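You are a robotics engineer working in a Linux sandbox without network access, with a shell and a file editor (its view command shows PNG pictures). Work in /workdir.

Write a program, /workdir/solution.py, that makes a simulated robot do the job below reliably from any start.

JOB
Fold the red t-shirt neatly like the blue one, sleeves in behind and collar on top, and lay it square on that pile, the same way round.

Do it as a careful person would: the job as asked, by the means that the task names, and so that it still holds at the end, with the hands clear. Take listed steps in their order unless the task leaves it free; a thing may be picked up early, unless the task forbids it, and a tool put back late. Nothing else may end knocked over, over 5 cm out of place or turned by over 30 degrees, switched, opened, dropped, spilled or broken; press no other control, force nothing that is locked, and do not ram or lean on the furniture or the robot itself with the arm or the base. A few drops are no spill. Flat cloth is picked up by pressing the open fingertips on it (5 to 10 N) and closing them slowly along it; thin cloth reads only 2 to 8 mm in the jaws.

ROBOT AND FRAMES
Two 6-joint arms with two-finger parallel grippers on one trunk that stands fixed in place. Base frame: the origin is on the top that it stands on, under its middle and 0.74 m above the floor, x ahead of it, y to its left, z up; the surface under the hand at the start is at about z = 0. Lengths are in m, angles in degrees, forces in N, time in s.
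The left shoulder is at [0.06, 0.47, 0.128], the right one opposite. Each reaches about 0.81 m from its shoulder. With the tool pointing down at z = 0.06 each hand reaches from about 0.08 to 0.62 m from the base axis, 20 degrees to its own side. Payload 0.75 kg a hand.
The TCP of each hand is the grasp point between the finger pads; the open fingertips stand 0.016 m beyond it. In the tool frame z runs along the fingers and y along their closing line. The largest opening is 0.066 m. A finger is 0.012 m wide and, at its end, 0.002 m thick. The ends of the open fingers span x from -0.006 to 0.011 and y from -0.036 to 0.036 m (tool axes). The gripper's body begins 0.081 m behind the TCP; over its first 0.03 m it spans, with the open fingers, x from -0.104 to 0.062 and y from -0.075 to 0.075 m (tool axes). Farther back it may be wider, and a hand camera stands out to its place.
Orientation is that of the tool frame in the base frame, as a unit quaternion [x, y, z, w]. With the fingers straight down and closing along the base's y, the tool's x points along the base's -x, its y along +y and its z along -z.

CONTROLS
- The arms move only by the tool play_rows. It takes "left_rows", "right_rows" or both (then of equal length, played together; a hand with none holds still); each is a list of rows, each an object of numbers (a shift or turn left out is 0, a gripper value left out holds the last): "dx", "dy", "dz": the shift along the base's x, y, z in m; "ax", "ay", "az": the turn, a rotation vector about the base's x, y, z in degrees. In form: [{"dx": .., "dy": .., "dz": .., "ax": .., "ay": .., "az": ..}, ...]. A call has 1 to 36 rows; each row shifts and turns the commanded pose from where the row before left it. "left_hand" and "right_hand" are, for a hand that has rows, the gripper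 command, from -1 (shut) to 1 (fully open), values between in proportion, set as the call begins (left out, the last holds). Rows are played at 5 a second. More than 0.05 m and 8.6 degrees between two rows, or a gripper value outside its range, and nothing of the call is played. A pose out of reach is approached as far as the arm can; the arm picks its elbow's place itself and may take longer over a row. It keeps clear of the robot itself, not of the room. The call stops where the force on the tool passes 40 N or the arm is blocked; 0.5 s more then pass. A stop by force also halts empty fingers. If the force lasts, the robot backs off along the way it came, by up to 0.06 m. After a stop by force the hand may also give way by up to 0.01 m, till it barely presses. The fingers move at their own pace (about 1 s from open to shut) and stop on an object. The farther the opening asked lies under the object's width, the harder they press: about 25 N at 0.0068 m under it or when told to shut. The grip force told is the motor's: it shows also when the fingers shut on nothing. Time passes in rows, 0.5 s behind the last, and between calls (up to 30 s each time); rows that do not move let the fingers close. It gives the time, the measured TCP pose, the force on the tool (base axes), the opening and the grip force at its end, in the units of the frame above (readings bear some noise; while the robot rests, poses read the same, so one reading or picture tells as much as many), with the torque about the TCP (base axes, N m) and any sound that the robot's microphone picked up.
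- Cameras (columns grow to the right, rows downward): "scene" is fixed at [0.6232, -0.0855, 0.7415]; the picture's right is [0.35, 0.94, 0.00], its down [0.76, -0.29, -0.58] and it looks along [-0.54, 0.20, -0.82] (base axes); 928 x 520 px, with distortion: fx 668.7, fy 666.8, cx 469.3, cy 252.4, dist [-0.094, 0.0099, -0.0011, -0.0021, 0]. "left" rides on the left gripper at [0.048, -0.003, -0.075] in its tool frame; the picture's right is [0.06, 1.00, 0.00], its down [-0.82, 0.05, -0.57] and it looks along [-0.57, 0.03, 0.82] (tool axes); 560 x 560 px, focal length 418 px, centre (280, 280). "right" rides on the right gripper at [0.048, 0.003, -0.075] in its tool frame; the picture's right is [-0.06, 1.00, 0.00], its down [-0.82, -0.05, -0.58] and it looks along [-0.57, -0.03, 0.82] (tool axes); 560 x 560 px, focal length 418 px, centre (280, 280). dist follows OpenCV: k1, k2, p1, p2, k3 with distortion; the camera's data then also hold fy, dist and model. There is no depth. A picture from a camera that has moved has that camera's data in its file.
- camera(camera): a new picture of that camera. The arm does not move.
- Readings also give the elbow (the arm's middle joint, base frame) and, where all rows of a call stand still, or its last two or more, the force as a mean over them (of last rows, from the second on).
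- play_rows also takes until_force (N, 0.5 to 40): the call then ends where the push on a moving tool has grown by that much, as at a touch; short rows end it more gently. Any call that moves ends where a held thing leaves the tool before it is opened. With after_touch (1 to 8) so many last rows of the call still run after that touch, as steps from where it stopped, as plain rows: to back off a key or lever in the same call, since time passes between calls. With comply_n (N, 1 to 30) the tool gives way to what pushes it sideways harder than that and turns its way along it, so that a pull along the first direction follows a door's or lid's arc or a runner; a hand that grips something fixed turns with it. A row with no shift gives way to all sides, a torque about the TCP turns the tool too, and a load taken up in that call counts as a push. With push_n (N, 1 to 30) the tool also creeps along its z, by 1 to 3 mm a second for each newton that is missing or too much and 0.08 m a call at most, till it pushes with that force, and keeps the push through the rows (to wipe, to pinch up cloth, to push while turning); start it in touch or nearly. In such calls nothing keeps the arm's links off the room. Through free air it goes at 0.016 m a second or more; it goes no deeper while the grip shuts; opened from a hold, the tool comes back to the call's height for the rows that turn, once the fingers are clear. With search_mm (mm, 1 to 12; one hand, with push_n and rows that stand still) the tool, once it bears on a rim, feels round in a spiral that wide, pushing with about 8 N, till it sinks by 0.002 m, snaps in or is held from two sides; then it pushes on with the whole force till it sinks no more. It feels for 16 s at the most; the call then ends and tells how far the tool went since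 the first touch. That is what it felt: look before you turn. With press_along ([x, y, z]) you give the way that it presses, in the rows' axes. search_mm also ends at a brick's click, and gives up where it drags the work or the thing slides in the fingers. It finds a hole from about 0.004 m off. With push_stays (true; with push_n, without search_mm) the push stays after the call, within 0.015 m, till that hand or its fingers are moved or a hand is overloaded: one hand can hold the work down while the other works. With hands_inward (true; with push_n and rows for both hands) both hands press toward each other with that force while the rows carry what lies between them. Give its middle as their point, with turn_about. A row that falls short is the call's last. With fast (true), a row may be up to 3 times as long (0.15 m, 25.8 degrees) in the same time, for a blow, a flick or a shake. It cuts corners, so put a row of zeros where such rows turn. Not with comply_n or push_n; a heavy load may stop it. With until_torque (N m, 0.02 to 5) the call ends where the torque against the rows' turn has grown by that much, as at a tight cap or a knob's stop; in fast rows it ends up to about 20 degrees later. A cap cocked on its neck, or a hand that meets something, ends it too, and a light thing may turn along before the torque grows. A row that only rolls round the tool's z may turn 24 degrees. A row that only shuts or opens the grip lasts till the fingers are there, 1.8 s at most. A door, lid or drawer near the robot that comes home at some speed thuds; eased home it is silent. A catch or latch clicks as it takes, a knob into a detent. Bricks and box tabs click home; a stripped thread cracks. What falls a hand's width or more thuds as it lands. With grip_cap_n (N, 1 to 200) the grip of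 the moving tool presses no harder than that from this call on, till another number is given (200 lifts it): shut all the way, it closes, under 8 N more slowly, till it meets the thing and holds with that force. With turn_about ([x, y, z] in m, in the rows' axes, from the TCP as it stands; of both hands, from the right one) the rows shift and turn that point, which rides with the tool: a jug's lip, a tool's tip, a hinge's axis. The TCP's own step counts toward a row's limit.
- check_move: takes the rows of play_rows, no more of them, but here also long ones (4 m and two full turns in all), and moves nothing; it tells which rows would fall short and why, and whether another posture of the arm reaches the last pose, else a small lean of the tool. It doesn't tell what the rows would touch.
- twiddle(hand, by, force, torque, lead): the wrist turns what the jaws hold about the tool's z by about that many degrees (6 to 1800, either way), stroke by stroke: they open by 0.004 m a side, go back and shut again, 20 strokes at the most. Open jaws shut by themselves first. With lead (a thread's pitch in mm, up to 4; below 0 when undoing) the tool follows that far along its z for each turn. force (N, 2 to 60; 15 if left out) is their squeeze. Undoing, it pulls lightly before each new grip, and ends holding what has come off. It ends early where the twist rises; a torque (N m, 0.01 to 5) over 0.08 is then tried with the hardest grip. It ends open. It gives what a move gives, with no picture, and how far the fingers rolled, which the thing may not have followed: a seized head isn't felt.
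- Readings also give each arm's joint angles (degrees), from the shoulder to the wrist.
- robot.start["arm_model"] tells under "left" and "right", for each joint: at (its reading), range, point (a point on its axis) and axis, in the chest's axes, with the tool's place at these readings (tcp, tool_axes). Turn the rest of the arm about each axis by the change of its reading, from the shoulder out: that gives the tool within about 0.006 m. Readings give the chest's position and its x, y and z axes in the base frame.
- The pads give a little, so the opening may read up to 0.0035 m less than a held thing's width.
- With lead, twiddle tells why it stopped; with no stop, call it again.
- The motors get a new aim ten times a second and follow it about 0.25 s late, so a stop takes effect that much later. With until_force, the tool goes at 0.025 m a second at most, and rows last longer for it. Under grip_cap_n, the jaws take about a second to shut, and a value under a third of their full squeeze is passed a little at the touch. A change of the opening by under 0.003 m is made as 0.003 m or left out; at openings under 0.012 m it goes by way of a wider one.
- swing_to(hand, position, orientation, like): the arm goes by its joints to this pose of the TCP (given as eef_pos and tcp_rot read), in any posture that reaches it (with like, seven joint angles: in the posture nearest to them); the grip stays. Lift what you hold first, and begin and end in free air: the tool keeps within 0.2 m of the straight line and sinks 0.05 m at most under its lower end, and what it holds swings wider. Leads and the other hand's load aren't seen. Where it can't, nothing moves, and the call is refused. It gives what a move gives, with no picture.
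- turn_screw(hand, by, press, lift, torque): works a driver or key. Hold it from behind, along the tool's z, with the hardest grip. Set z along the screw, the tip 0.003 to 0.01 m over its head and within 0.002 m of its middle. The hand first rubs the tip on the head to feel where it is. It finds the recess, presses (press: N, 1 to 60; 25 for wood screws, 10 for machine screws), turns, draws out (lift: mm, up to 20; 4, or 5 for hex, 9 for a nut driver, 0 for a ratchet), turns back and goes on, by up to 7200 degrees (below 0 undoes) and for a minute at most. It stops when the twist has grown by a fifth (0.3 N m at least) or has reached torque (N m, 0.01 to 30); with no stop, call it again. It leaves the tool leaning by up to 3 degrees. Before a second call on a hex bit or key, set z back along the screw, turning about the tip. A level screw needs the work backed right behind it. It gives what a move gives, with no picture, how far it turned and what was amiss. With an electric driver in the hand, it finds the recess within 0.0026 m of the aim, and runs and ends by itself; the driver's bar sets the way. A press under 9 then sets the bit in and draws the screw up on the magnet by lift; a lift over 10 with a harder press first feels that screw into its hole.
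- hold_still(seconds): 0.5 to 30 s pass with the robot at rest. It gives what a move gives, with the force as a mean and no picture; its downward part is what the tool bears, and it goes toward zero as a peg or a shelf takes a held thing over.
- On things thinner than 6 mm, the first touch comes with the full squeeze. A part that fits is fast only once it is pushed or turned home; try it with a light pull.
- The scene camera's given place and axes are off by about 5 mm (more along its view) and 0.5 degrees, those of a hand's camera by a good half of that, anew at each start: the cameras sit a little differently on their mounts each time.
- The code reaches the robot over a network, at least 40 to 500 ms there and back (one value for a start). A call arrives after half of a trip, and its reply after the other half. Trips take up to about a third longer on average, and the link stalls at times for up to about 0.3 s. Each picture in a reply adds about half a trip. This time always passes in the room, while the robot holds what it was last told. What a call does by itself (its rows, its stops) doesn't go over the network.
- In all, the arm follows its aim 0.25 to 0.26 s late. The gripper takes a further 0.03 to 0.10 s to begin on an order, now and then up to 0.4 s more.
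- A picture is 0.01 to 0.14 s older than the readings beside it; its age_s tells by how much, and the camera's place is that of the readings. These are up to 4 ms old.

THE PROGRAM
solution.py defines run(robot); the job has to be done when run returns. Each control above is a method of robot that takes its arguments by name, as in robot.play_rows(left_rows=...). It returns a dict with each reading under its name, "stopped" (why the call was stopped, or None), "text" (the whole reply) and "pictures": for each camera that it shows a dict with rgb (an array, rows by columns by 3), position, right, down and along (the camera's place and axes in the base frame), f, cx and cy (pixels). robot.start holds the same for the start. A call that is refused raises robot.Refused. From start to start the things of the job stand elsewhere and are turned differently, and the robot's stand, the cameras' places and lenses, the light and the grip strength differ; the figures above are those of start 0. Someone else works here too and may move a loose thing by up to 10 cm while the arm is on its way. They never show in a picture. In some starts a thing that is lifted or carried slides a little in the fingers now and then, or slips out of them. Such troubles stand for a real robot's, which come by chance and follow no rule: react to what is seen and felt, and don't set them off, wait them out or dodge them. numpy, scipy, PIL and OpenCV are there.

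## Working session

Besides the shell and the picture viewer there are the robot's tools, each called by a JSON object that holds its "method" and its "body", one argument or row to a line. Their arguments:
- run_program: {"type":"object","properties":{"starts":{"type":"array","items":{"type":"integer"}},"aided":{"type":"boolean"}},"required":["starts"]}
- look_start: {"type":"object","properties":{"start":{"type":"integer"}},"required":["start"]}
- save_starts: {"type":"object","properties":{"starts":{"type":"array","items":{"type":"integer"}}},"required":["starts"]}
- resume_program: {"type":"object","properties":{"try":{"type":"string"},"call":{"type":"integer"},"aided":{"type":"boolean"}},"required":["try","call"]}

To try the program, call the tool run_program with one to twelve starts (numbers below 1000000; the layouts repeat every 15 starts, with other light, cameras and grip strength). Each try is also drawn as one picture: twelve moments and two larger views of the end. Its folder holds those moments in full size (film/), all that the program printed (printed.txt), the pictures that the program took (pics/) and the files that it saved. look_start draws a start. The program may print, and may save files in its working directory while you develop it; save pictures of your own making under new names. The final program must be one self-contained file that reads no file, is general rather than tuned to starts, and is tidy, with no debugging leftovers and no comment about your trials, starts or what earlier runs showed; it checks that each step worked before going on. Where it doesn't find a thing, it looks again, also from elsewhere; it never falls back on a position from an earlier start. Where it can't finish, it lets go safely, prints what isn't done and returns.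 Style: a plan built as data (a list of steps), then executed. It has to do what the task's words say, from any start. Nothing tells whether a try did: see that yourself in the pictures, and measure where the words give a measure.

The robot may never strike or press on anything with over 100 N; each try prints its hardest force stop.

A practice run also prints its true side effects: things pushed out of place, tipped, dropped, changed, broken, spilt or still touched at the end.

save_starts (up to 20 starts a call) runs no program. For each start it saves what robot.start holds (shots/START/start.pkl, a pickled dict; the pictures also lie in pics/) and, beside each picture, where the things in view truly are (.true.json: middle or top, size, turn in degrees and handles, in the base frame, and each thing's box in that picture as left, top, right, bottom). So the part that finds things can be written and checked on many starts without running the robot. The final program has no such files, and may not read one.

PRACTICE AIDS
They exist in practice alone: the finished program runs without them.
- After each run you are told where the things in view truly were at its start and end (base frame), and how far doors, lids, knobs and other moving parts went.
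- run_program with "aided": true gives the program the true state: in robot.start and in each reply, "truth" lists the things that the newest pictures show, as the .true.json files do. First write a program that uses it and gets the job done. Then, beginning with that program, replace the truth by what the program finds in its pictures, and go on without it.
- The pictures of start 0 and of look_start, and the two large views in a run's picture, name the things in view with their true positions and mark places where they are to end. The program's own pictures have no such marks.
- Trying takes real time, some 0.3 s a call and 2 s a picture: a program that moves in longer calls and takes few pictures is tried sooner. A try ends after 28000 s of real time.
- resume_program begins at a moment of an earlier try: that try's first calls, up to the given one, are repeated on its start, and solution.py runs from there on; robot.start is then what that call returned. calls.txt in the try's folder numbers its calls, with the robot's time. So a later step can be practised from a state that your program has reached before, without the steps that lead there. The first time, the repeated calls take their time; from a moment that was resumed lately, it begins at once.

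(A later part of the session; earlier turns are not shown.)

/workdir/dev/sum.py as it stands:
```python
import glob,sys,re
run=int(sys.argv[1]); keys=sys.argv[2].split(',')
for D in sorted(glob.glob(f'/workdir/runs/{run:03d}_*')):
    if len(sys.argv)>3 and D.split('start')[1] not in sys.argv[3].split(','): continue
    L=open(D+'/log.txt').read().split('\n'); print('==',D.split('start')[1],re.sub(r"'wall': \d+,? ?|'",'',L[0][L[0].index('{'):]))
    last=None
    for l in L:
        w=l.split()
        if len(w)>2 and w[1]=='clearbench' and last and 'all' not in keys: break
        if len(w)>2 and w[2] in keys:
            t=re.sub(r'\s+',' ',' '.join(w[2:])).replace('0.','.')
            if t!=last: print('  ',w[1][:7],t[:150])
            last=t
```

{"method": "run_program", "body": {
  "starts": [15,16,17,18,19,21,22,23,25,26,27,29],
  "aided": true
}}

```text
start 15: the program ran to its end; ended at 343 s after 198 calls; force stops 0; side effects: none; picture: runs/012_start15/film.png
truly, at the start (base frame, m): red merino t-shirt middle [0.375, 0.013, 0.023], its own corners (two of the hem, then the upper outer ends) [[0.284, 0.019, 0.002], [0.335, -0.057, 0.015], [0.403, -0.087, 0.011], [0.37, 0.12, 0.001]], the middle of its top edge [0.468, -0.05, 0.015], 24% lying open; folded blue t-shirt middle [0.385, -0.384, 0.03], turned -89.0 degrees; folded yellow t-shirt middle [0.391, -0.378, 0.01], turned -91.0 degrees; bare cloth beam middle [0.225, 0.408, 0.016], turned -90.0 degrees; black reed middle [0.527, 0.408, 0.047], turned -90.0 degrees
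truly, at the end (base frame, m): red merino t-shirt middle [0.397, -0.37, 0.048], its own corners (two of the hem, then the upper outer ends) [[0.458, -0.365, 0.081], [0.453, -0.471, 0.05], [0.447, -0.352, 0.042], [0.459, -0.382, 0.05]], the middle of its top edge [0.488, -0.327, 0.006], 30% lying open; folded blue t-shirt middle [0.38, -0.396, 0.03], turned -90.0 degrees; folded yellow t-shirt middle [0.386, -0.389, 0.01], turned -93.0 degrees; bare cloth beam middle [0.225, 0.408, 0.016], turned -90.0 degrees; purple spool middle [0.24, -0.565, 0.011], turned -90.0 degrees
truly, parts that move: mailer left lid wing turns from 90 (shut) to 0 (open) degrees: 0 at the start, 0 to 0 on the way, 0 at the end; mailer left back ear turns from 90 (shut) to 0 (open) degrees: 0 at the start, 0 to 0 on the way, 0 at the end; mailer left side turns from 90 (shut) to 0 (open) degrees: 0 at the start, 0 to 0 on the way, 0 at the end; mailer lid flap turns from 90 (shut) to 0 (open) degrees: 0 at the start, 0 to 0 on the way, 0 at the end; mailer lid turns from 90 (shut) to 0 (open) degrees: -0 at the start, -0 to -0 on the way, -0 at the end; mailer back wall turns from 90 (shut) to 0 (open) degrees: -0 at the start, -0 to -0 on the way, -0 at the end; mailer left front ear turns from 90 (shut) to 0 (open) degrees: -0 at the start, -0 to -0 on the way, -0 at the end; mailer right lid wing turns from 90 (shut) to 0 (open) degrees: 0 at the start, 0 to 0 on the way, 0 at the end
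return_pile the pile is not in its place
return_pile the pile is not in its place

start 16: the program ran to its end; ended at 310 s after 185 calls; force stops 0; side effects: none; picture: runs/012_start16/film.png
truly, at the start (base frame, m): red merino t-shirt middle [0.355, -0.129, 0.023], its own corners (two of the hem, then the upper outer ends) [[0.27, -0.161, 0.002], [0.347, -0.209, 0.015], [0.422, -0.209, 0.011], [0.306, -0.033, 0.001]], the middle of its top edge [0.466, -0.148, 0.015], 24% lying open; folded blue t-shirt middle [0.335, -0.534, 0.03], turned -89.0 degrees; folded yellow t-shirt middle [0.341, -0.528, 0.01], turned -91.0 degrees; yellow heddle shaft middle [0.302, 0.258, 0.047], turned -90.0 degrees; white raddle middle [0.337, 0.258, 0.047], turned -90.0 degrees; blue heddle shaft middle [0.372, 0.258, 0.047], turned -90.0 degrees; purple warp beam middle [0.239, 0.258, 0.016], turned -90.0 degrees; red heddle shaft middle [0.407, 0.258, 0.047], turned -90.0 degrees; bare cloth beam middle [0.175, 0.258, 0.016], turned -90.0 degrees; green heddle shaft middle [0.442, 0.258, 0.047], turned -90.0 degrees; black reed middle [0.477, 0.258, 0.047], turned -90.0 degrees
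truly, at the end (base frame, m): red merino t-shirt middle [0.333, -0.535, 0.057], its own corners (two of the hem, then the upper outer ends) [[0.424, -0.49, 0.062], [0.431, -0.563, 0.041], [0.336, -0.496, 0.063], [0.298, -0.578, 0.069]], the middle of its top edge [0.394, -0.546, 0.059], 23% lying open; white raddle middle [0.337, 0.258, 0.047], turned -90.0 degrees; yellow heddle shaft middle [0.302, 0.258, 0.047], turned -90.0 degrees; blue heddle shaft middle [0.372, 0.258, 0.047], turned -90.0 degrees; red heddle shaft middle [0.407, 0.258, 0.047], turned -90.0 degrees; green heddle shaft middle [0.442, 0.258, 0.047], turned -90.0 degrees; purple warp beam middle [0.239, 0.258, 0.016], turned -90.0 degrees; black reed middle [0.477, 0.258, 0.047], turned -90.0 degrees; bare cloth beam middle [0.175, 0.258, 0.016], turned -90.0 degrees; folded blue t-shirt middle [0.318, -0.533, 0.03], turned -93.0 degrees; folded yellow t-shirt middle [0.327, -0.531, 0.01], turned -93.0 degrees
truly, parts that move: mailer left lid wing turns from 90 (shut) to 0 (open) degrees: 0 at the start, 0 to 0 on the way, 0 at the end; mailer left back ear turns from 90 (shut) to 0 (open) degrees: 0 at the start, 0 to 0 on the way, 0 at the end; mailer left side turns from 90 (shut) to 0 (open) degrees: 0 at the start, 0 to 0 on the way, 0 at the end; mailer lid flap turns from 90 (shut) to 0 (open) degrees: 0 at the start, 0 to 0 on the way, 0 at the end; mailer lid turns from 90 (shut) to 0 (open) degrees: -0 at the start, -0 to -0 on the way, -0 at the end

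start 17: the program ran to its end; ended at 309 s after 181 calls; force stops 0; side effects: none; picture: runs/012_start17/film.png
truly, at the start (base frame, m): red merino t-shirt middle [0.387, -0.181, 0.023], its own corners (two of the hem, then the upper outer ends) [[0.306, -0.222, 0.002], [0.388, -0.261, 0.015], [0.462, -0.252, 0.011], [0.328, -0.091, 0.001]], the middle of its top edge [0.499, -0.187, 0.015], 24% lying open; folded blue t-shirt middle [0.385, -0.534, 0.03], turned -89.0 degrees; folded yellow t-shirt middle [0.391, -0.529, 0.01], turned -91.0 degrees; white raddle middle [0.388, 0.258, 0.047], turned -90.0 degrees; blue heddle shaft middle [0.423, 0.258, 0.047], turned -90.0 degrees; yellow heddle shaft middle [0.353, 0.258, 0.047], turned -90.0 degrees; red heddle shaft middle [0.458, 0.258, 0.047], turned -90.0 degrees; green heddle shaft middle [0.493, 0.258, 0.047], turned -90.0 degrees; black reed middle [0.528, 0.258, 0.047], turned -90.0 degrees; purple warp beam middle [0.289, 0.258, 0.016], turned -90.0 degrees; bare cloth beam middle [0.225, 0.258, 0.016], turned -90.0 degrees
truly, at the end (base frame, m): red merino t-shirt middle [0.406, -0.536, 0.049], its own corners (two of the hem, then the upper outer ends) [[0.426, -0.487, 0.061], [0.407, -0.613, 0.064], [0.467, -0.52, 0.047], [0.443, -0.533, 0.058]], the middle of its top edge [0.502, -0.503, 0.003], 34% lying open; yellow heddle shaft middle [0.353, 0.258, 0.047], turned -90.0 degrees; white raddle middle [0.388, 0.258, 0.047], turned -90.0 degrees; blue heddle shaft middle [0.423, 0.258, 0.047], turned -90.0 degrees; purple warp beam middle [0.289, 0.258, 0.016], turned -90.0 degrees; red heddle shaft middle [0.458, 0.258, 0.047], turned -90.0 degrees; bare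 cloth beam middle [0.225, 0.258, 0.016], turned -90.0 degrees; green heddle shaft middle [0.493, 0.258, 0.047], turned -90.0 degrees; black reed middle [0.528, 0.258, 0.047], turned -90.0 degrees; folded blue t-shirt middle [0.388, -0.544, 0.03], turned -91.0 degrees; folded yellow t-shirt middle [0.393, -0.537, 0.01], turned -92.0 degrees
truly, parts that move: mailer left lid wing turns from 90 (shut) to 0 (open) degrees: 0 at the start, 0 to 0 on the way, 0 at the end; mailer left back ear turns from 90 (shut) to 0 (open) degrees: 0 at the start, 0 to 0 on the way, 0 at the end; mailer left side turns from 90 (shut) to 0 (open) degrees: 0 at the start, 0 to 0 on the way, 0 at the end; mailer lid flap turns from 90 (shut) to 0 (open) degrees: 0 at the start, 0 to 0 on the way, 0 at the end; mailer lid turns from 90 (shut) to 0 (open) degrees: -0 at the start, -0 to -0 on the way, -0 at the end

start 18: the program ran to its end; ended at 299 s after 184 calls; force stops 0; side effects: none; picture: runs/012_start18/film.png
truly, at the start (base frame, m): red merino t-shirt middle [0.357, -0.229, 0.023], its own corners (two of the hem, then the upper outer ends) [[0.269, -0.251, 0.002], [0.341, -0.308, 0.015], [0.415, -0.315, 0.011], [0.319, -0.128, 0.001]], the middle of its top edge [0.465, -0.259, 0.015], 24% lying open; folded blue t-shirt middle [0.385, -0.584, 0.03], turned -89.0 degrees; folded yellow t-shirt middle [0.391, -0.579, 0.01], turned -91.0 degrees; white raddle middle [0.388, 0.208, 0.047], turned -90.0 degrees; blue heddle shaft middle [0.423, 0.208, 0.047], turned -90.0 degrees; yellow heddle shaft middle [0.353, 0.208, 0.047], turned -90.0 degrees; red heddle shaft middle [0.458, 0.208, 0.047], turned -90.0 degrees; green heddle shaft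 middle [0.493, 0.208, 0.047], turned -90.0 degrees; black reed middle [0.528, 0.208, 0.047], turned -90.0 degrees; purple warp beam middle [0.289, 0.208, 0.016], turned -90.0 degrees; bare cloth beam middle [0.225, 0.208, 0.016], turned -90.0 degrees; purple spool middle [0.24, -0.765, 0.011], turned -90.0 degrees
truly, at the end (base frame, m): red merino t-shirt middle [0.404, -0.6, 0.051], its own corners (two of the hem, then the upper outer ends) [[0.448, -0.542, 0.073], [0.449, -0.634, 0.076], [0.436, -0.557, 0.044], [0.443, -0.647, 0.047]], the middle of its top edge [0.498, -0.618, 0.005], 27% lying open; yellow heddle shaft middle [0.353, 0.208, 0.047], turned -90.0 degrees; white raddle middle [0.388, 0.208, 0.047], turned -90.0 degrees; blue heddle shaft middle [0.423, 0.208, 0.047], turned -90.0 degrees; purple warp beam middle [0.289, 0.208, 0.016], turned -90.0 degrees; red heddle shaft middle [0.458, 0.208, 0.047], turned -90.0 degrees; bare cloth beam middle [0.225, 0.208, 0.016], turned -90.0 degrees; green heddle shaft middle [0.493, 0.208, 0.047], turned -90.0 degrees; black reed middle [0.528, 0.208, 0.047], turned -90.0 degrees; folded blue t-shirt middle [0.373, -0.584, 0.03], turned -88.0 degrees; folded yellow t-shirt middle [0.381, -0.581, 0.01], turned -90.0 degrees
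truly, parts that move: mailer left lid wing turns from 90 (shut) to 0 (open) degrees: 0 at the start, 0 to 0 on the way, 0 at the end; mailer left back ear turns from 90 (shut) to 0 (open) degrees: 0 at the start, 0 to 0 on the way, 0 at the end; mailer left side turns from 90 (shut) to 0 (open) degrees: 0 at the start, 0 to 0 on the way, 0 at the end; mailer lid flap turns from 90 (shut) to 0 (open) degrees: 0 at the start, 0 to 0 on the way, 0 at the end; mailer lid turns from 90 (shut) to 0 (open) degrees: -0 at the start, -0 to -0 on the way, -0 at the end

start 19: the program ran to its end; ended at 178 s after 101 calls; force stops 0; side effects: none; picture: runs/012_start19/film.png
truly, at the start (base frame, m): red merino t-shirt middle [0.413, -0.039, 0.023], its own corners (two of the hem, then the upper outer ends) [[0.322, -0.027, 0.002], [0.368, -0.106, 0.015], [0.435, -0.141, 0.011], [0.414, 0.069, 0.001]], the middle of its top edge [0.502, -0.107, 0.015], 24% lying open; folded blue t-shirt middle [0.385, -0.434, 0.03], turned -89.0 degrees; blue heddle shaft middle [0.422, 0.358, 0.047], turned -90.0 degrees; folded yellow t-shirt middle [0.391, -0.428, 0.01], turned -91.0 degrees; black reed middle [0.527, 0.358, 0.047], turned -90.0 degrees
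truly, at the end (base frame, m): red merino t-shirt middle [0.328, -0.007, 0.008], its own corners (two of the hem, then the upper outer ends) [[0.484, 0.108, 0.01], [0.52, 0.064, 0.015], [0.243, -0.018, 0.027], [0.249, -0.098, 0.006]], the middle of its top edge [0.191, -0.114, 0.002], 50% lying open; folded blue t-shirt middle [0.385, -0.434, 0.03], turned -89.0 degrees; green heddle shaft middle [0.492, 0.358, 0.047], turned -90.0 degrees; folded yellow t-shirt middle [0.391, -0.428, 0.01], turned -91.0 degrees; black reed middle [0.527, 0.358, 0.047], turned -90.0 degrees
fold_across there is no room for both hands
Stopped, as there is no room for both hands. Not done: fold the lower half behind; make room for the pile; slide the pile to where both hands reach it; lay the shirt on the pile; slide the pile back to its place.

start 21: the program ran to its end; ended at 373 s after 226 calls; force stops 2, the hardest at 49 N; side effects: none; picture: runs/012_start21/film.png
truly, at the start (base frame, m): red merino t-shirt middle [0.381, 0.16, 0.023], its own corners (two of the hem, then the upper outer ends) [[0.296, 0.126, 0.002], [0.375, 0.079, 0.015], [0.45, 0.082, 0.011], [0.33, 0.254, 0.001]], the middle of its top edge [0.492, 0.144, 0.015], 24% lying open; folded blue t-shirt middle [0.385, -0.284, 0.03], turned -89.0 degrees; yellow heddle shaft middle [0.352, 0.508, 0.047], turned -90.0 degrees; white raddle middle [0.387, 0.508, 0.047], turned -90.0 degrees; blue heddle shaft middle [0.422, 0.508, 0.047], turned -90.0 degrees; folded yellow t-shirt middle [0.391, -0.278, 0.01], turned -91.0 degrees; red heddle shaft middle [0.457, 0.508, 0.047], turned -90.0 degrees; purple warp beam middle [0.289, 0.508, 0.016], turned -90.0 degrees; green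 heddle shaft middle [0.492, 0.508, 0.047], turned -90.0 degrees; black reed middle [0.527, 0.508, 0.047], turned -90.0 degrees
truly, at the end (base frame, m): red merino t-shirt middle [0.39, -0.273, 0.053], its own corners (two of the hem, then the upper outer ends) [[0.428, -0.186, 0.046], [0.415, -0.333, 0.072], [0.425, -0.213, 0.046], [0.427, -0.254, 0.043]], the middle of its top edge [0.462, -0.259, 0.006], 25% lying open; folded blue t-shirt middle [0.353, -0.278, 0.03], turned -89.0 degrees; folded yellow t-shirt middle [0.359, -0.275, 0.01], turned -90.0 degrees; yellow heddle shaft middle [0.352, 0.508, 0.047], turned -90.0 degrees; white raddle middle [0.387, 0.508, 0.047], turned -90.0 degrees; blue heddle shaft middle [0.422, 0.508, 0.047], turned -90.0 degrees; purple spool middle [0.24, -0.465, 0.011], turned -90.0 degrees; red heddle shaft middle [0.457, 0.508, 0.047], turned -90.0 degrees; purple warp beam middle [0.289, 0.508, 0.016], turned -90.0 degrees; green heddle shaft middle [0.492, 0.508, 0.047], turned -90.0 degrees; black reed middle [0.527, 0.508, 0.047], turned -90.0 degrees; blue spool middle [0.24, -0.54, 0.011], turned -90.0 degrees
truly, parts that move: mailer left lid wing turns from 90 (shut) to 0 (open) degrees: 0 at the start, 0 to 0 on the way, 0 at the end; mailer left back ear turns from 90 (shut) to 0 (open) degrees: 0 at the start, 0 to 0 on the way, 0 at the end; mailer left side turns from 90 (shut) to 0 (open) degrees: 0 at the start, 0 to 0 on the way, 0 at the end; mailer left front ear turns from 90 (shut) to 0 (open) degrees: -0 at the start, -0 to -0 on the way, -0 at the end; mailer lid turns from 90 (shut) to 0 (open) degrees: -0 at the start, -0 to -0 on the way, -0 at the end; mailer back wall turns from 90 (shut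) to 0 (open) degrees: -0 at the start, -0 to -0 on the way, -0 at the end; mailer lid flap turns from 90 (shut) to 0 (open) degrees: 0 at the start, 0 to 0 on the way, 0 at the end
fetch_pile the pile is not within reach
return_pile the pile is not in its place
return_pile the pile is not in its place

start 22: the program ran to its end; ended at 348 s after 203 calls; force stops 0; side effects: none; picture: runs/012_start22/film.png
truly, at the start (base frame, m): red merino t-shirt middle [0.387, -0.257, 0.023], its own corners (two of the hem, then the upper outer ends) [[0.296, -0.259, 0.002], [0.354, -0.33, 0.015], [0.425, -0.354, 0.011], [0.373, -0.15, 0.001]], the middle of its top edge [0.486, -0.311, 0.015], 24% lying open; white raddle middle [0.387, 0.208, 0.047], turned -90.0 degrees; blue heddle shaft middle [0.422, 0.208, 0.047], turned -90.0 degrees; yellow heddle shaft middle [0.352, 0.208, 0.047], turned -90.0 degrees; red heddle shaft middle [0.457, 0.208, 0.047], turned -90.0 degrees; green heddle shaft middle [0.492, 0.208, 0.047], turned -90.0 degrees; folded blue t-shirt middle [0.385, -0.584, 0.03], turned -89.0 degrees; black reed middle [0.527, 0.208, 0.047], turned -90.0 degrees; purple warp beam middle [0.289, 0.208, 0.016], turned -90.0 degrees; folded yellow t-shirt middle [0.391, -0.578, 0.01], turned -91.0 degrees; bare cloth beam middle [0.225, 0.208, 0.016], turned -90.0 degrees
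truly, at the end (base frame, m): red merino t-shirt middle [0.383, -0.631, 0.049], its own corners (two of the hem, then the upper outer ends) [[0.486, -0.566, 0.064], [0.514, -0.612, 0.029], [0.371, -0.589, 0.06], [0.368, -0.677, 0.083]], the middle of its top edge [0.38, -0.711, 0.026], 32% lying open; yellow heddle shaft middle [0.352, 0.208, 0.047], turned -90.0 degrees; white raddle middle [0.387, 0.208, 0.047], turned -90.0 degrees; blue heddle shaft middle [0.422, 0.208, 0.047], turned -90.0 degrees; purple warp beam middle [0.289, 0.208, 0.016], turned -90.0 degrees; red heddle shaft middle [0.457, 0.208, 0.047], turned -90.0 degrees; bare cloth beam middle [0.225, 0.208, 0.016], turned -90.0 degrees; green heddle shaft middle [0.492, 0.208, 0.047], turned -90.0 degrees; black reed middle [0.527, 0.208, 0.047], turned -90.0 degrees; folded blue t-shirt middle [0.391, -0.579, 0.03], turned -97.0 degrees; folded yellow t-shirt middle [0.38, -0.575, 0.01], turned -94.0 degrees
truly, parts that move: mailer left lid wing turns from 90 (shut) to 0 (open) degrees: 0 at the start, 0 to 0 on the way, 0 at the end; mailer left back ear turns from 90 (shut) to 0 (open) degrees: 0 at the start, 0 to 0 on the way, 0 at the end; mailer left side turns from 90 (shut) to 0 (open) degrees: 0 at the start, 0 to 0 on the way, 0 at the end; mailer lid flap turns from 90 (shut) to 0 (open) degrees: 0 at the start, 0 to 0 on the way, 0 at the end; mailer lid turns from 90 (shut) to 0 (open) degrees: -0 at the start, -0 to -0 on the way, -0 at the end; mailer left front ear turns from 90 (shut) to 0 (open) degrees: -0 at the start, -0 to -0 on the way, -0 at the end
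fetch_pile the pile is not within reach
return_pile the pile is not in its place

start 23: the program ran to its end; ended at 371 s after 179 calls; force stops 0; side effects: none; picture: runs/012_start23/film.png
truly, at the start (base frame, m): red merino t-shirt middle [0.427, -0.202, 0.023], its own corners (two of the hem, then the upper outer ends) [[0.337, -0.213, 0.002], [0.401, -0.278, 0.015], [0.474, -0.295, 0.011], [0.402, -0.097, 0.001]], the middle of its top edge [0.531, -0.245, 0.015], 24% lying open; folded blue t-shirt middle [0.385, -0.534, 0.03], turned -89.0 degrees; folded yellow t-shirt middle [0.391, -0.528, 0.01], turned -91.0 degrees; white raddle middle [0.387, 0.258, 0.047], turned -90.0 degrees; blue heddle shaft middle [0.422, 0.258, 0.047], turned -90.0 degrees; yellow heddle shaft middle [0.352, 0.258, 0.047], turned -90.0 degrees; red heddle shaft middle [0.457, 0.258, 0.047], turned -90.0 degrees; green heddle shaft middle [0.492, 0.258, 0.047], turned -90.0 degrees; black reed middle [0.527, 0.258, 0.047], turned -90.0 degrees; purple warp beam middle [0.289, 0.258, 0.016], turned -90.0 degrees; bare cloth beam middle [0.225, 0.258, 0.016], turned -90.0 degrees
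truly, at the end (base frame, m): red merino t-shirt middle [0.363, -0.555, 0.059], its own corners (two of the hem, then the upper outer ends) [[0.451, -0.512, 0.064], [0.473, -0.55, 0.059], [0.321, -0.513, 0.052], [0.365, -0.599, 0.077]], the middle of its top edge [0.378, -0.61, 0.088], 29% lying open; yellow heddle shaft middle [0.352, 0.258, 0.047], turned -90.0 degrees; white raddle middle [0.387, 0.258, 0.047], turned -90.0 degrees; blue heddle shaft middle [0.422, 0.258, 0.047], turned -90.0 degrees; purple warp beam middle [0.289, 0.258, 0.016], turned -90.0 degrees; red heddle shaft middle [0.457, 0.258, 0.047], turned -90.0 degrees; bare cloth beam middle [0.225, 0.258, 0.016], turned -90.0 degrees; green heddle shaft middle [0.492, 0.258, 0.047], turned -90.0 degrees; black reed middle [0.527, 0.258, 0.047], turned -90.0 degrees; folded blue t-shirt middle [0.377, -0.535, 0.03], turned -90.0 degrees; folded yellow t-shirt middle [0.382, -0.531, 0.01], turned -90.0 degrees
truly, parts that move: mailer left lid wing turns from 90 (shut) to 0 (open) degrees: 0 at the start, 0 to 0 on the way, 0 at the end; mailer left back ear turns from 90 (shut) to 0 (open) degrees: 0 at the start, 0 to 0 on the way, 0 at the end; mailer left side turns from 90 (shut) to 0 (open) degrees: 0 at the start, 0 to 0 on the way, 0 at the end; mailer lid flap turns from 90 (shut) to 0 (open) degrees: 0 at the start, 0 to 0 on the way, 0 at the end; mailer lid turns from 90 (shut) to 0 (open) degrees: -0 at the start, -0 to -0 on the way, -0 at the end

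start 25: the program ran to its end; ended at 338 s after 200 calls; force stops 0; side effects: none; picture: runs/012_start25/film.png
truly, at the start (base frame, m): red merino t-shirt middle [0.402, -0.019, 0.023], its own corners (two of the hem, then the upper outer ends) [[0.316, -0.05, 0.002], [0.393, -0.099, 0.015], [0.468, -0.1, 0.011], [0.354, 0.077, 0.001]], the middle of its top edge [0.512, -0.039, 0.015], 24% lying open; folded blue t-shirt middle [0.385, -0.434, 0.03], turned -89.0 degrees; folded yellow t-shirt middle [0.391, -0.429, 0.01], turned -91.0 degrees; yellow heddle shaft middle [0.353, 0.358, 0.047], turned -90.0 degrees; white raddle middle [0.388, 0.358, 0.047], turned -90.0 degrees; blue heddle shaft middle [0.423, 0.358, 0.047], turned -90.0 degrees; red heddle shaft middle [0.458, 0.358, 0.047], turned -90.0 degrees; purple warp beam middle [0.289, 0.358, 0.016], turned -90.0 degrees; green heddle shaft middle [0.493, 0.358, 0.047], turned -90.0 degrees; bare cloth beam middle [0.225, 0.358, 0.016], turned -90.0 degrees; black reed middle [0.528, 0.358, 0.047], turned -90.0 degrees
truly, at the end (base frame, m): red merino t-shirt middle [0.41, -0.417, 0.046], its own corners (two of the hem, then the upper outer ends) [[0.398, -0.359, 0.076], [0.371, -0.505, 0.064], [0.493, -0.487, 0.025], [0.464, -0.372, 0.037]], the middle of its top edge [0.506, -0.352, 0.002], 39% lying open; yellow heddle shaft middle [0.353, 0.358, 0.047], turned -90.0 degrees; white raddle middle [0.388, 0.358, 0.047], turned -90.0 degrees; blue heddle shaft middle [0.423, 0.358, 0.047], turned -90.0 degrees; purple warp beam middle [0.289, 0.358, 0.016], turned -90.0 degrees; red heddle shaft middle [0.458, 0.358, 0.047], turned -90.0 degrees; bare cloth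 beam middle [0.225, 0.358, 0.016], turned -90.0 degrees; folded blue t-shirt middle [0.38, -0.444, 0.03], turned -93.0 degrees; green heddle shaft middle [0.493, 0.358, 0.047], turned -90.0 degrees; folded yellow t-shirt middle [0.381, -0.435, 0.01], turned -96.0 degrees; black reed middle [0.528, 0.358, 0.047], turned -90.0 degrees
truly, parts that move: mailer left lid wing turns from 90 (shut) to 0 (open) degrees: 0 at the start, 0 to 0 on the way, 0 at the end; mailer left back ear turns from 90 (shut) to 0 (open) degrees: 0 at the start, 0 to 0 on the way, 0 at the end; mailer left side turns from 90 (shut) to 0 (open) degrees: 0 at the start, 0 to 0 on the way, 0 at the end; mailer lid flap turns from 90 (shut) to 0 (open) degrees: 0 at the start, 0 to 0 on the way, 0 at the end; mailer lid turns from 90 (shut) to 0 (open) degrees: -0 at the start, -0 to -0 on the way, -0 at the end
return_pile the pile is not in its place
return_pile the pile is not in its place

start 26: the program ran to its end; ended at 356 s after 225 calls; force stops 0; side effects: none; picture: runs/012_start26/film.png
truly, at the start (base frame, m): red merino t-shirt middle [0.356, 0.22, 0.023], its own corners (two of the hem, then the upper outer ends) [[0.265, 0.213, 0.002], [0.326, 0.145, 0.015], [0.398, 0.124, 0.011], [0.336, 0.325, 0.001]], the middle of its top edge [0.457, 0.171, 0.015], 24% lying open; mailer left lid wing middle [0.339, -0.536, 0.002], turned to 0.0 degrees (shut 90.0, open 0.0); blue spool middle [0.24, -0.44, 0.011], turned -90.0 degrees; mailer left back ear middle [0.252, -0.526, 0.002], turned to 0.0 degrees (shut 90.0, open 0.0); mailer lid flap middle [0.416, -0.64, 0.002], turned to 0.0 degrees (shut 90.0, open 0.0); mailer lid middle [0.337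, -0.64, 0.002], turned to -0.0 degrees (shut 90.0, open 0.0); purple spool middle [0.24, -0.365, 0.011], turned -90.0 degrees; leaflet middle [0.589, -0.64, 0.133], turned -90.0 degrees; mailer back wall middle [0.253, -0.64, 0.002], turned to -0.0 degrees (shut 90.0, open 0.0); mailer left side middle [0.163, -0.526, 0.002], turned to 0.0 degrees (shut 90.0, open 0.0); folded blue t-shirt middle [0.385, -0.184, 0.03], turned -89.0 degrees; mailer right lid wing middle [0.339, -0.744, 0.002], turned to 0.0 degrees (shut 90.0, open 0.0); mailer middle [0.163, -0.64, 0.002], turned -90.0 degrees; folded yellow t-shirt middle [0.391, -0.179, 0.01], turned -91.0 degrees; yellow heddle shaft middle [0.353, 0.608, 0.047], turned -90.0 degrees; white raddle middle [0.388, 0.608, 0.047], turned -90.0 degrees
truly, at the end (base frame, m): red merino t-shirt middle [0.394, -0.164, 0.05], its own corners (two of the hem, then the upper outer ends) [[0.449, -0.121, 0.065], [0.462, -0.223, 0.05], [0.379, -0.093, 0.043], [0.449, -0.15, 0.049]], the middle of its top edge [0.455, -0.085, 0.004], 29% lying open; folded blue t-shirt middle [0.391, -0.189, 0.03], turned -75.0 degrees; purple spool middle [0.24, -0.365, 0.011], turned -90.0 degrees; folded yellow t-shirt middle [0.385, -0.182, 0.01], turned -81.0 degrees; blue spool middle [0.24, -0.44, 0.011], turned -90.0 degrees; mailer left lid wing middle [0.339, -0.536, 0.002], turned to 0.0 degrees (shut 90.0, open 0.0); mailer left back ear middle [0.252, -0.526, 0.002], turned to 0.0 degrees (shut 90.0, open 0.0); yellow heddle shaft middle [0.353, 0.608, 0.047], turned -90.0 degrees; mailer left side middle [0.163, -0.526, 0.002], turned to 0.0 degrees (shut 90.0, open 0.0); white raddle middle [0.388, 0.608, 0.047], turned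 -90.0 degrees
truly, parts that move: mailer left lid wing turns from 90 (shut) to 0 (open) degrees: 0 at the start, 0 to 0 on the way, 0 at the end; mailer left back ear turns from 90 (shut) to 0 (open) degrees: 0 at the start, 0 to 0 on the way, 0 at the end; mailer lid flap turns from 90 (shut) to 0 (open) degrees: 0 at the start, 0 to 0 on the way, 0 at the end; mailer lid turns from 90 (shut) to 0 (open) degrees: -0 at the start, -0 to -0 on the way, -0 at the end; mailer back wall turns from 90 (shut) to 0 (open) degrees: -0 at the start, -0 to -0 on the way, -0 at the end; mailer left side turns from 90 (shut) to 0 (open) degrees: 0 at the start, 0 to 0 on the way, 0 at the end; mailer right lid wing turns from 90 (shut) to 0 (open) degrees: 0 at the start, 0 to 0 on the way, 0 at the end; mailer front wall turns from 90 (shut) to 0 (open) degrees: -0 at the start, -0 to -0 on the way, -0 at the end
lay_flat the shirt lies askew
fetch_pile the pile is not within reach
return_pile the pile is not in its place

start 27: the program ran to its end; ended at 319 s after 181 calls; force stops 0; side effects: none; picture: runs/012_start27/film.png
truly, at the start (base frame, m): red merino t-shirt middle [0.321, 0.032, 0.023], its own corners (two of the hem, then the upper outer ends) [[0.232, 0.015, 0.002], [0.3, -0.046, 0.015], [0.374, -0.058, 0.011], [0.29, 0.135, 0.001]], the middle of its top edge [0.427, -0.006, 0.015], 24% lying open; folded blue t-shirt middle [0.385, -0.384, 0.03], turned -89.0 degrees; folded yellow t-shirt middle [0.391, -0.379, 0.01], turned -91.0 degrees; white raddle middle [0.388, 0.408, 0.047], turned -90.0 degrees; blue heddle shaft middle [0.423, 0.408, 0.047], turned -90.0 degrees; green heddle shaft middle [0.493, 0.408,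 0.047], turned -90.0 degrees; black reed middle [0.528, 0.408, 0.047], turned -90.0 degrees
truly, at the end (base frame, m): red merino t-shirt middle [0.406, -0.363, 0.051], its own corners (two of the hem, then the upper outer ends) [[0.424, -0.36, 0.074], [0.382, -0.434, 0.06], [0.447, -0.311, 0.036], [0.474, -0.4, 0.046]], the middle of its top edge [0.51, -0.352, 0.002], 30% lying open; folded blue t-shirt middle [0.371, -0.387, 0.03], turned -94.0 degrees; folded yellow t-shirt middle [0.373, -0.38, 0.01], turned -93.0 degrees; purple spool middle [0.24, -0.565, 0.011], turned -90.0 degrees
truly, parts that move: mailer left lid wing turns from 90 (shut) to 0 (open) degrees: 0 at the start, 0 to 0 on the way, 0 at the end; mailer left back ear turns from 90 (shut) to 0 (open) degrees: 0 at the start, 0 to 0 on the way, 0 at the end; mailer left side turns from 90 (shut) to 0 (open) degrees: 0 at the start, 0 to 0 on the way, 0 at the end; mailer lid flap turns from 90 (shut) to 0 (open) degrees: 0 at the start, 0 to 0 on the way, 0 at the end; mailer lid turns from 90 (shut) to 0 (open) degrees: -0 at the start, -0 to -0 on the way, -0 at the end; mailer back wall turns from 90 (shut) to 0 (open) degrees: -0 at the start, -0 to -0 on the way, -0 at the end; mailer left front ear turns from 90 (shut) to 0 (open) degrees: -0 at the start, -0 to -0 on the way, -0 at the end

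start 29: the program ran to its end; ended at 310 s after 188 calls; force stops 0; side effects: none; picture: runs/012_start29/film.png
truly, at the start (base frame, m): red merino t-shirt middle [0.296, -0.079, 0.023], its own corners (two of the hem, then the upper outer ends) [[0.207, -0.061, 0.002], [0.247, -0.143, 0.015], [0.312, -0.182, 0.011], [0.305, 0.028, 0.001]], the middle of its top edge [0.381, -0.153, 0.015], 24% lying open; yellow heddle shaft middle [0.352, 0.308, 0.047], turned -90.0 degrees; purple warp beam middle [0.289, 0.308, 0.016], turned -90.0 degrees; white raddle middle [0.387, 0.308, 0.047], turned -90.0 degrees; bare cloth beam middle [0.225, 0.308, 0.016], turned -90.0 degrees; blue heddle shaft middle [0.422, 0.308, 0.047], turned -90.0 degrees; red heddle shaft middle [0.457, 0.308, 0.047], turned -90.0 degrees; green heddle shaft middle [0.492, 0.308, 0.047], turned -90.0 degrees; folded blue t-shirt middle [0.385, -0.484, 0.03], turned -89.0 degrees; folded yellow t-shirt middle [0.391, -0.478, 0.01], turned -91.0 degrees; black reed middle [0.527, 0.308, 0.047], turned -90.0 degrees
truly, at the end (base frame, m): red merino t-shirt middle [0.393, -0.479, 0.053], its own corners (two of the hem, then the upper outer ends) [[0.458, -0.445, 0.066], [0.458, -0.483, 0.065], [0.383, -0.427, 0.044], [0.425, -0.513, 0.046]], the middle of its top edge [0.482, -0.479, 0.019], 26% lying open; yellow heddle shaft middle [0.352, 0.308, 0.047], turned -90.0 degrees; white raddle middle [0.387, 0.308, 0.047], turned -90.0 degrees; blue heddle shaft middle [0.422, 0.308, 0.047], turned -90.0 degrees; purple warp beam middle [0.289, 0.308, 0.016], turned -90.0 degrees; red heddle shaft middle [0.457, 0.308, 0.047], turned -90.0 degrees; bare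 cloth beam middle [0.225, 0.308, 0.016], turned -90.0 degrees; green heddle shaft middle [0.492, 0.308, 0.047], turned -90.0 degrees; black reed middle [0.527, 0.308, 0.047], turned -90.0 degrees; folded blue t-shirt middle [0.373, -0.481, 0.03], turned -91.0 degrees; folded yellow t-shirt middle [0.378, -0.477, 0.01], turned -90.0 degrees
truly, parts that move: mailer left lid wing turns from 90 (shut) to 0 (open) degrees: 0 at the start, 0 to 0 on the way, 0 at the end; mailer left back ear turns from 90 (shut) to 0 (open) degrees: 0 at the start, 0 to 0 on the way, 0 at the end; mailer left side turns from 90 (shut) to 0 (open) degrees: 0 at the start, 0 to 0 on the way, 0 at the end; mailer lid flap turns from 90 (shut) to 0 (open) degrees: 0 at the start, 0 to 0 on the way, 0 at the end; mailer lid turns from 90 (shut) to 0 (open) degrees: -0 at the start, -0 to -0 on the way, -0 at the end
```

```bash
cd /workdir/dev; python3 top.py 6 300 0.23 012::foldfirstside@-1 012::foldsecondside@-1; cp ../pics/m.png ../pics/a.png; python3 top.py 6 300 0.23 012::turnlengthwise@-1 012::foldacross@-1; cd ..; python3 dev/sum.py 12 side1 | cut -c1-150
```

```text
== 15 {patience: 0, lax: 1, peek: 1}
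   foldfir side1 [ .219 -.036] [-.999 -.033] .006 left .221 half .078 taper -.164
== 16 {patience: 0, lax: 1, peek: 1, scoop: 12, wipe1: 1}
   foldfir side1 [ .224 -.081] [-1. .] .004 left .227 half .083 taper -.000
== 17 {patience: 0, lax: 1, peek: 1, op4: 0.066, deep: 0.026, scoop: 12, arch: 0.9}
   foldfir side1 [ .215 -.088] [-1. -.017] .006 left .279 half .140 taper .148
== 18 {patience: 0, lax: 1, peek: 1, op4: 0.045, deep: 0.018, scoop: 12, wipe1: 0.5}
   foldfir side1 [ .215 -.134] [-1. .] .004 left .236 half .091 taper -.000
== 19 {patience: 0, lax: 1, peek: 1, op4: 0.066, deep: 0.04, short: 30, tilt1: 15}
   foldfir side1 [ .217 -.022] [-1. -.017] .003 left .228 half .083 taper -.083
== 21 {patience: 0, lax: 1, peek: 1, scoop: 20, slideop: 0.02, arch: 0.6}
   foldfir side1 [.231 .023] [-.999 .033] .006 left .197 half .054 taper -.258
== 22 {patience: 0, lax: 1, peek: 1, op4: 0.066, deep: 0.026, wipe1: 1, tilt1: 15}
   foldfir side1 [ .223 -.13 ] [-1. .017] .003 left .233 half .089 taper -.050
== 23 {patience: 0, lax: 1, peek: 1, op4: 0.045, deep: 0.018, short: 30}
   foldfir side1 [ .215 -.078] [-1. -.008] .004 left .237 half .091 taper -.017
== 25 {patience: 0, lax: 1, peek: 1, op4: 0.045, deep: 0.03, wipe1: 0.5, thick2: 0.0}
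   foldfir side1 [ .222 -.053] [-.999 -.033] .005 left .262 half .122 taper -.164
== 26 {patience: 0, lax: 1, peek: 1, scoop: 12, arch: 0.9, thick2: 0.0}
   foldfir side1 [.223 .105] [-1. .] .002 left .237 half .092 taper .000
== 27 {patience: 0, lax: 1, peek: 1, op4: 0.066, deep: 0.026, scoop: 20, wipe1: 0.5, pressin: 0.08}
   foldfir side1 [ .215 -.032] [-.999 -.033] .003 left .218 half .075 taper -.033
== 29 {patience: 0, lax: 1, peek: 1, scoop: 12, inset: 0.02, wipe1: -0.5}
   foldfir side1 [ .215 -.046] [-1. -.008] .005 left .234 half .089 taper .033
```

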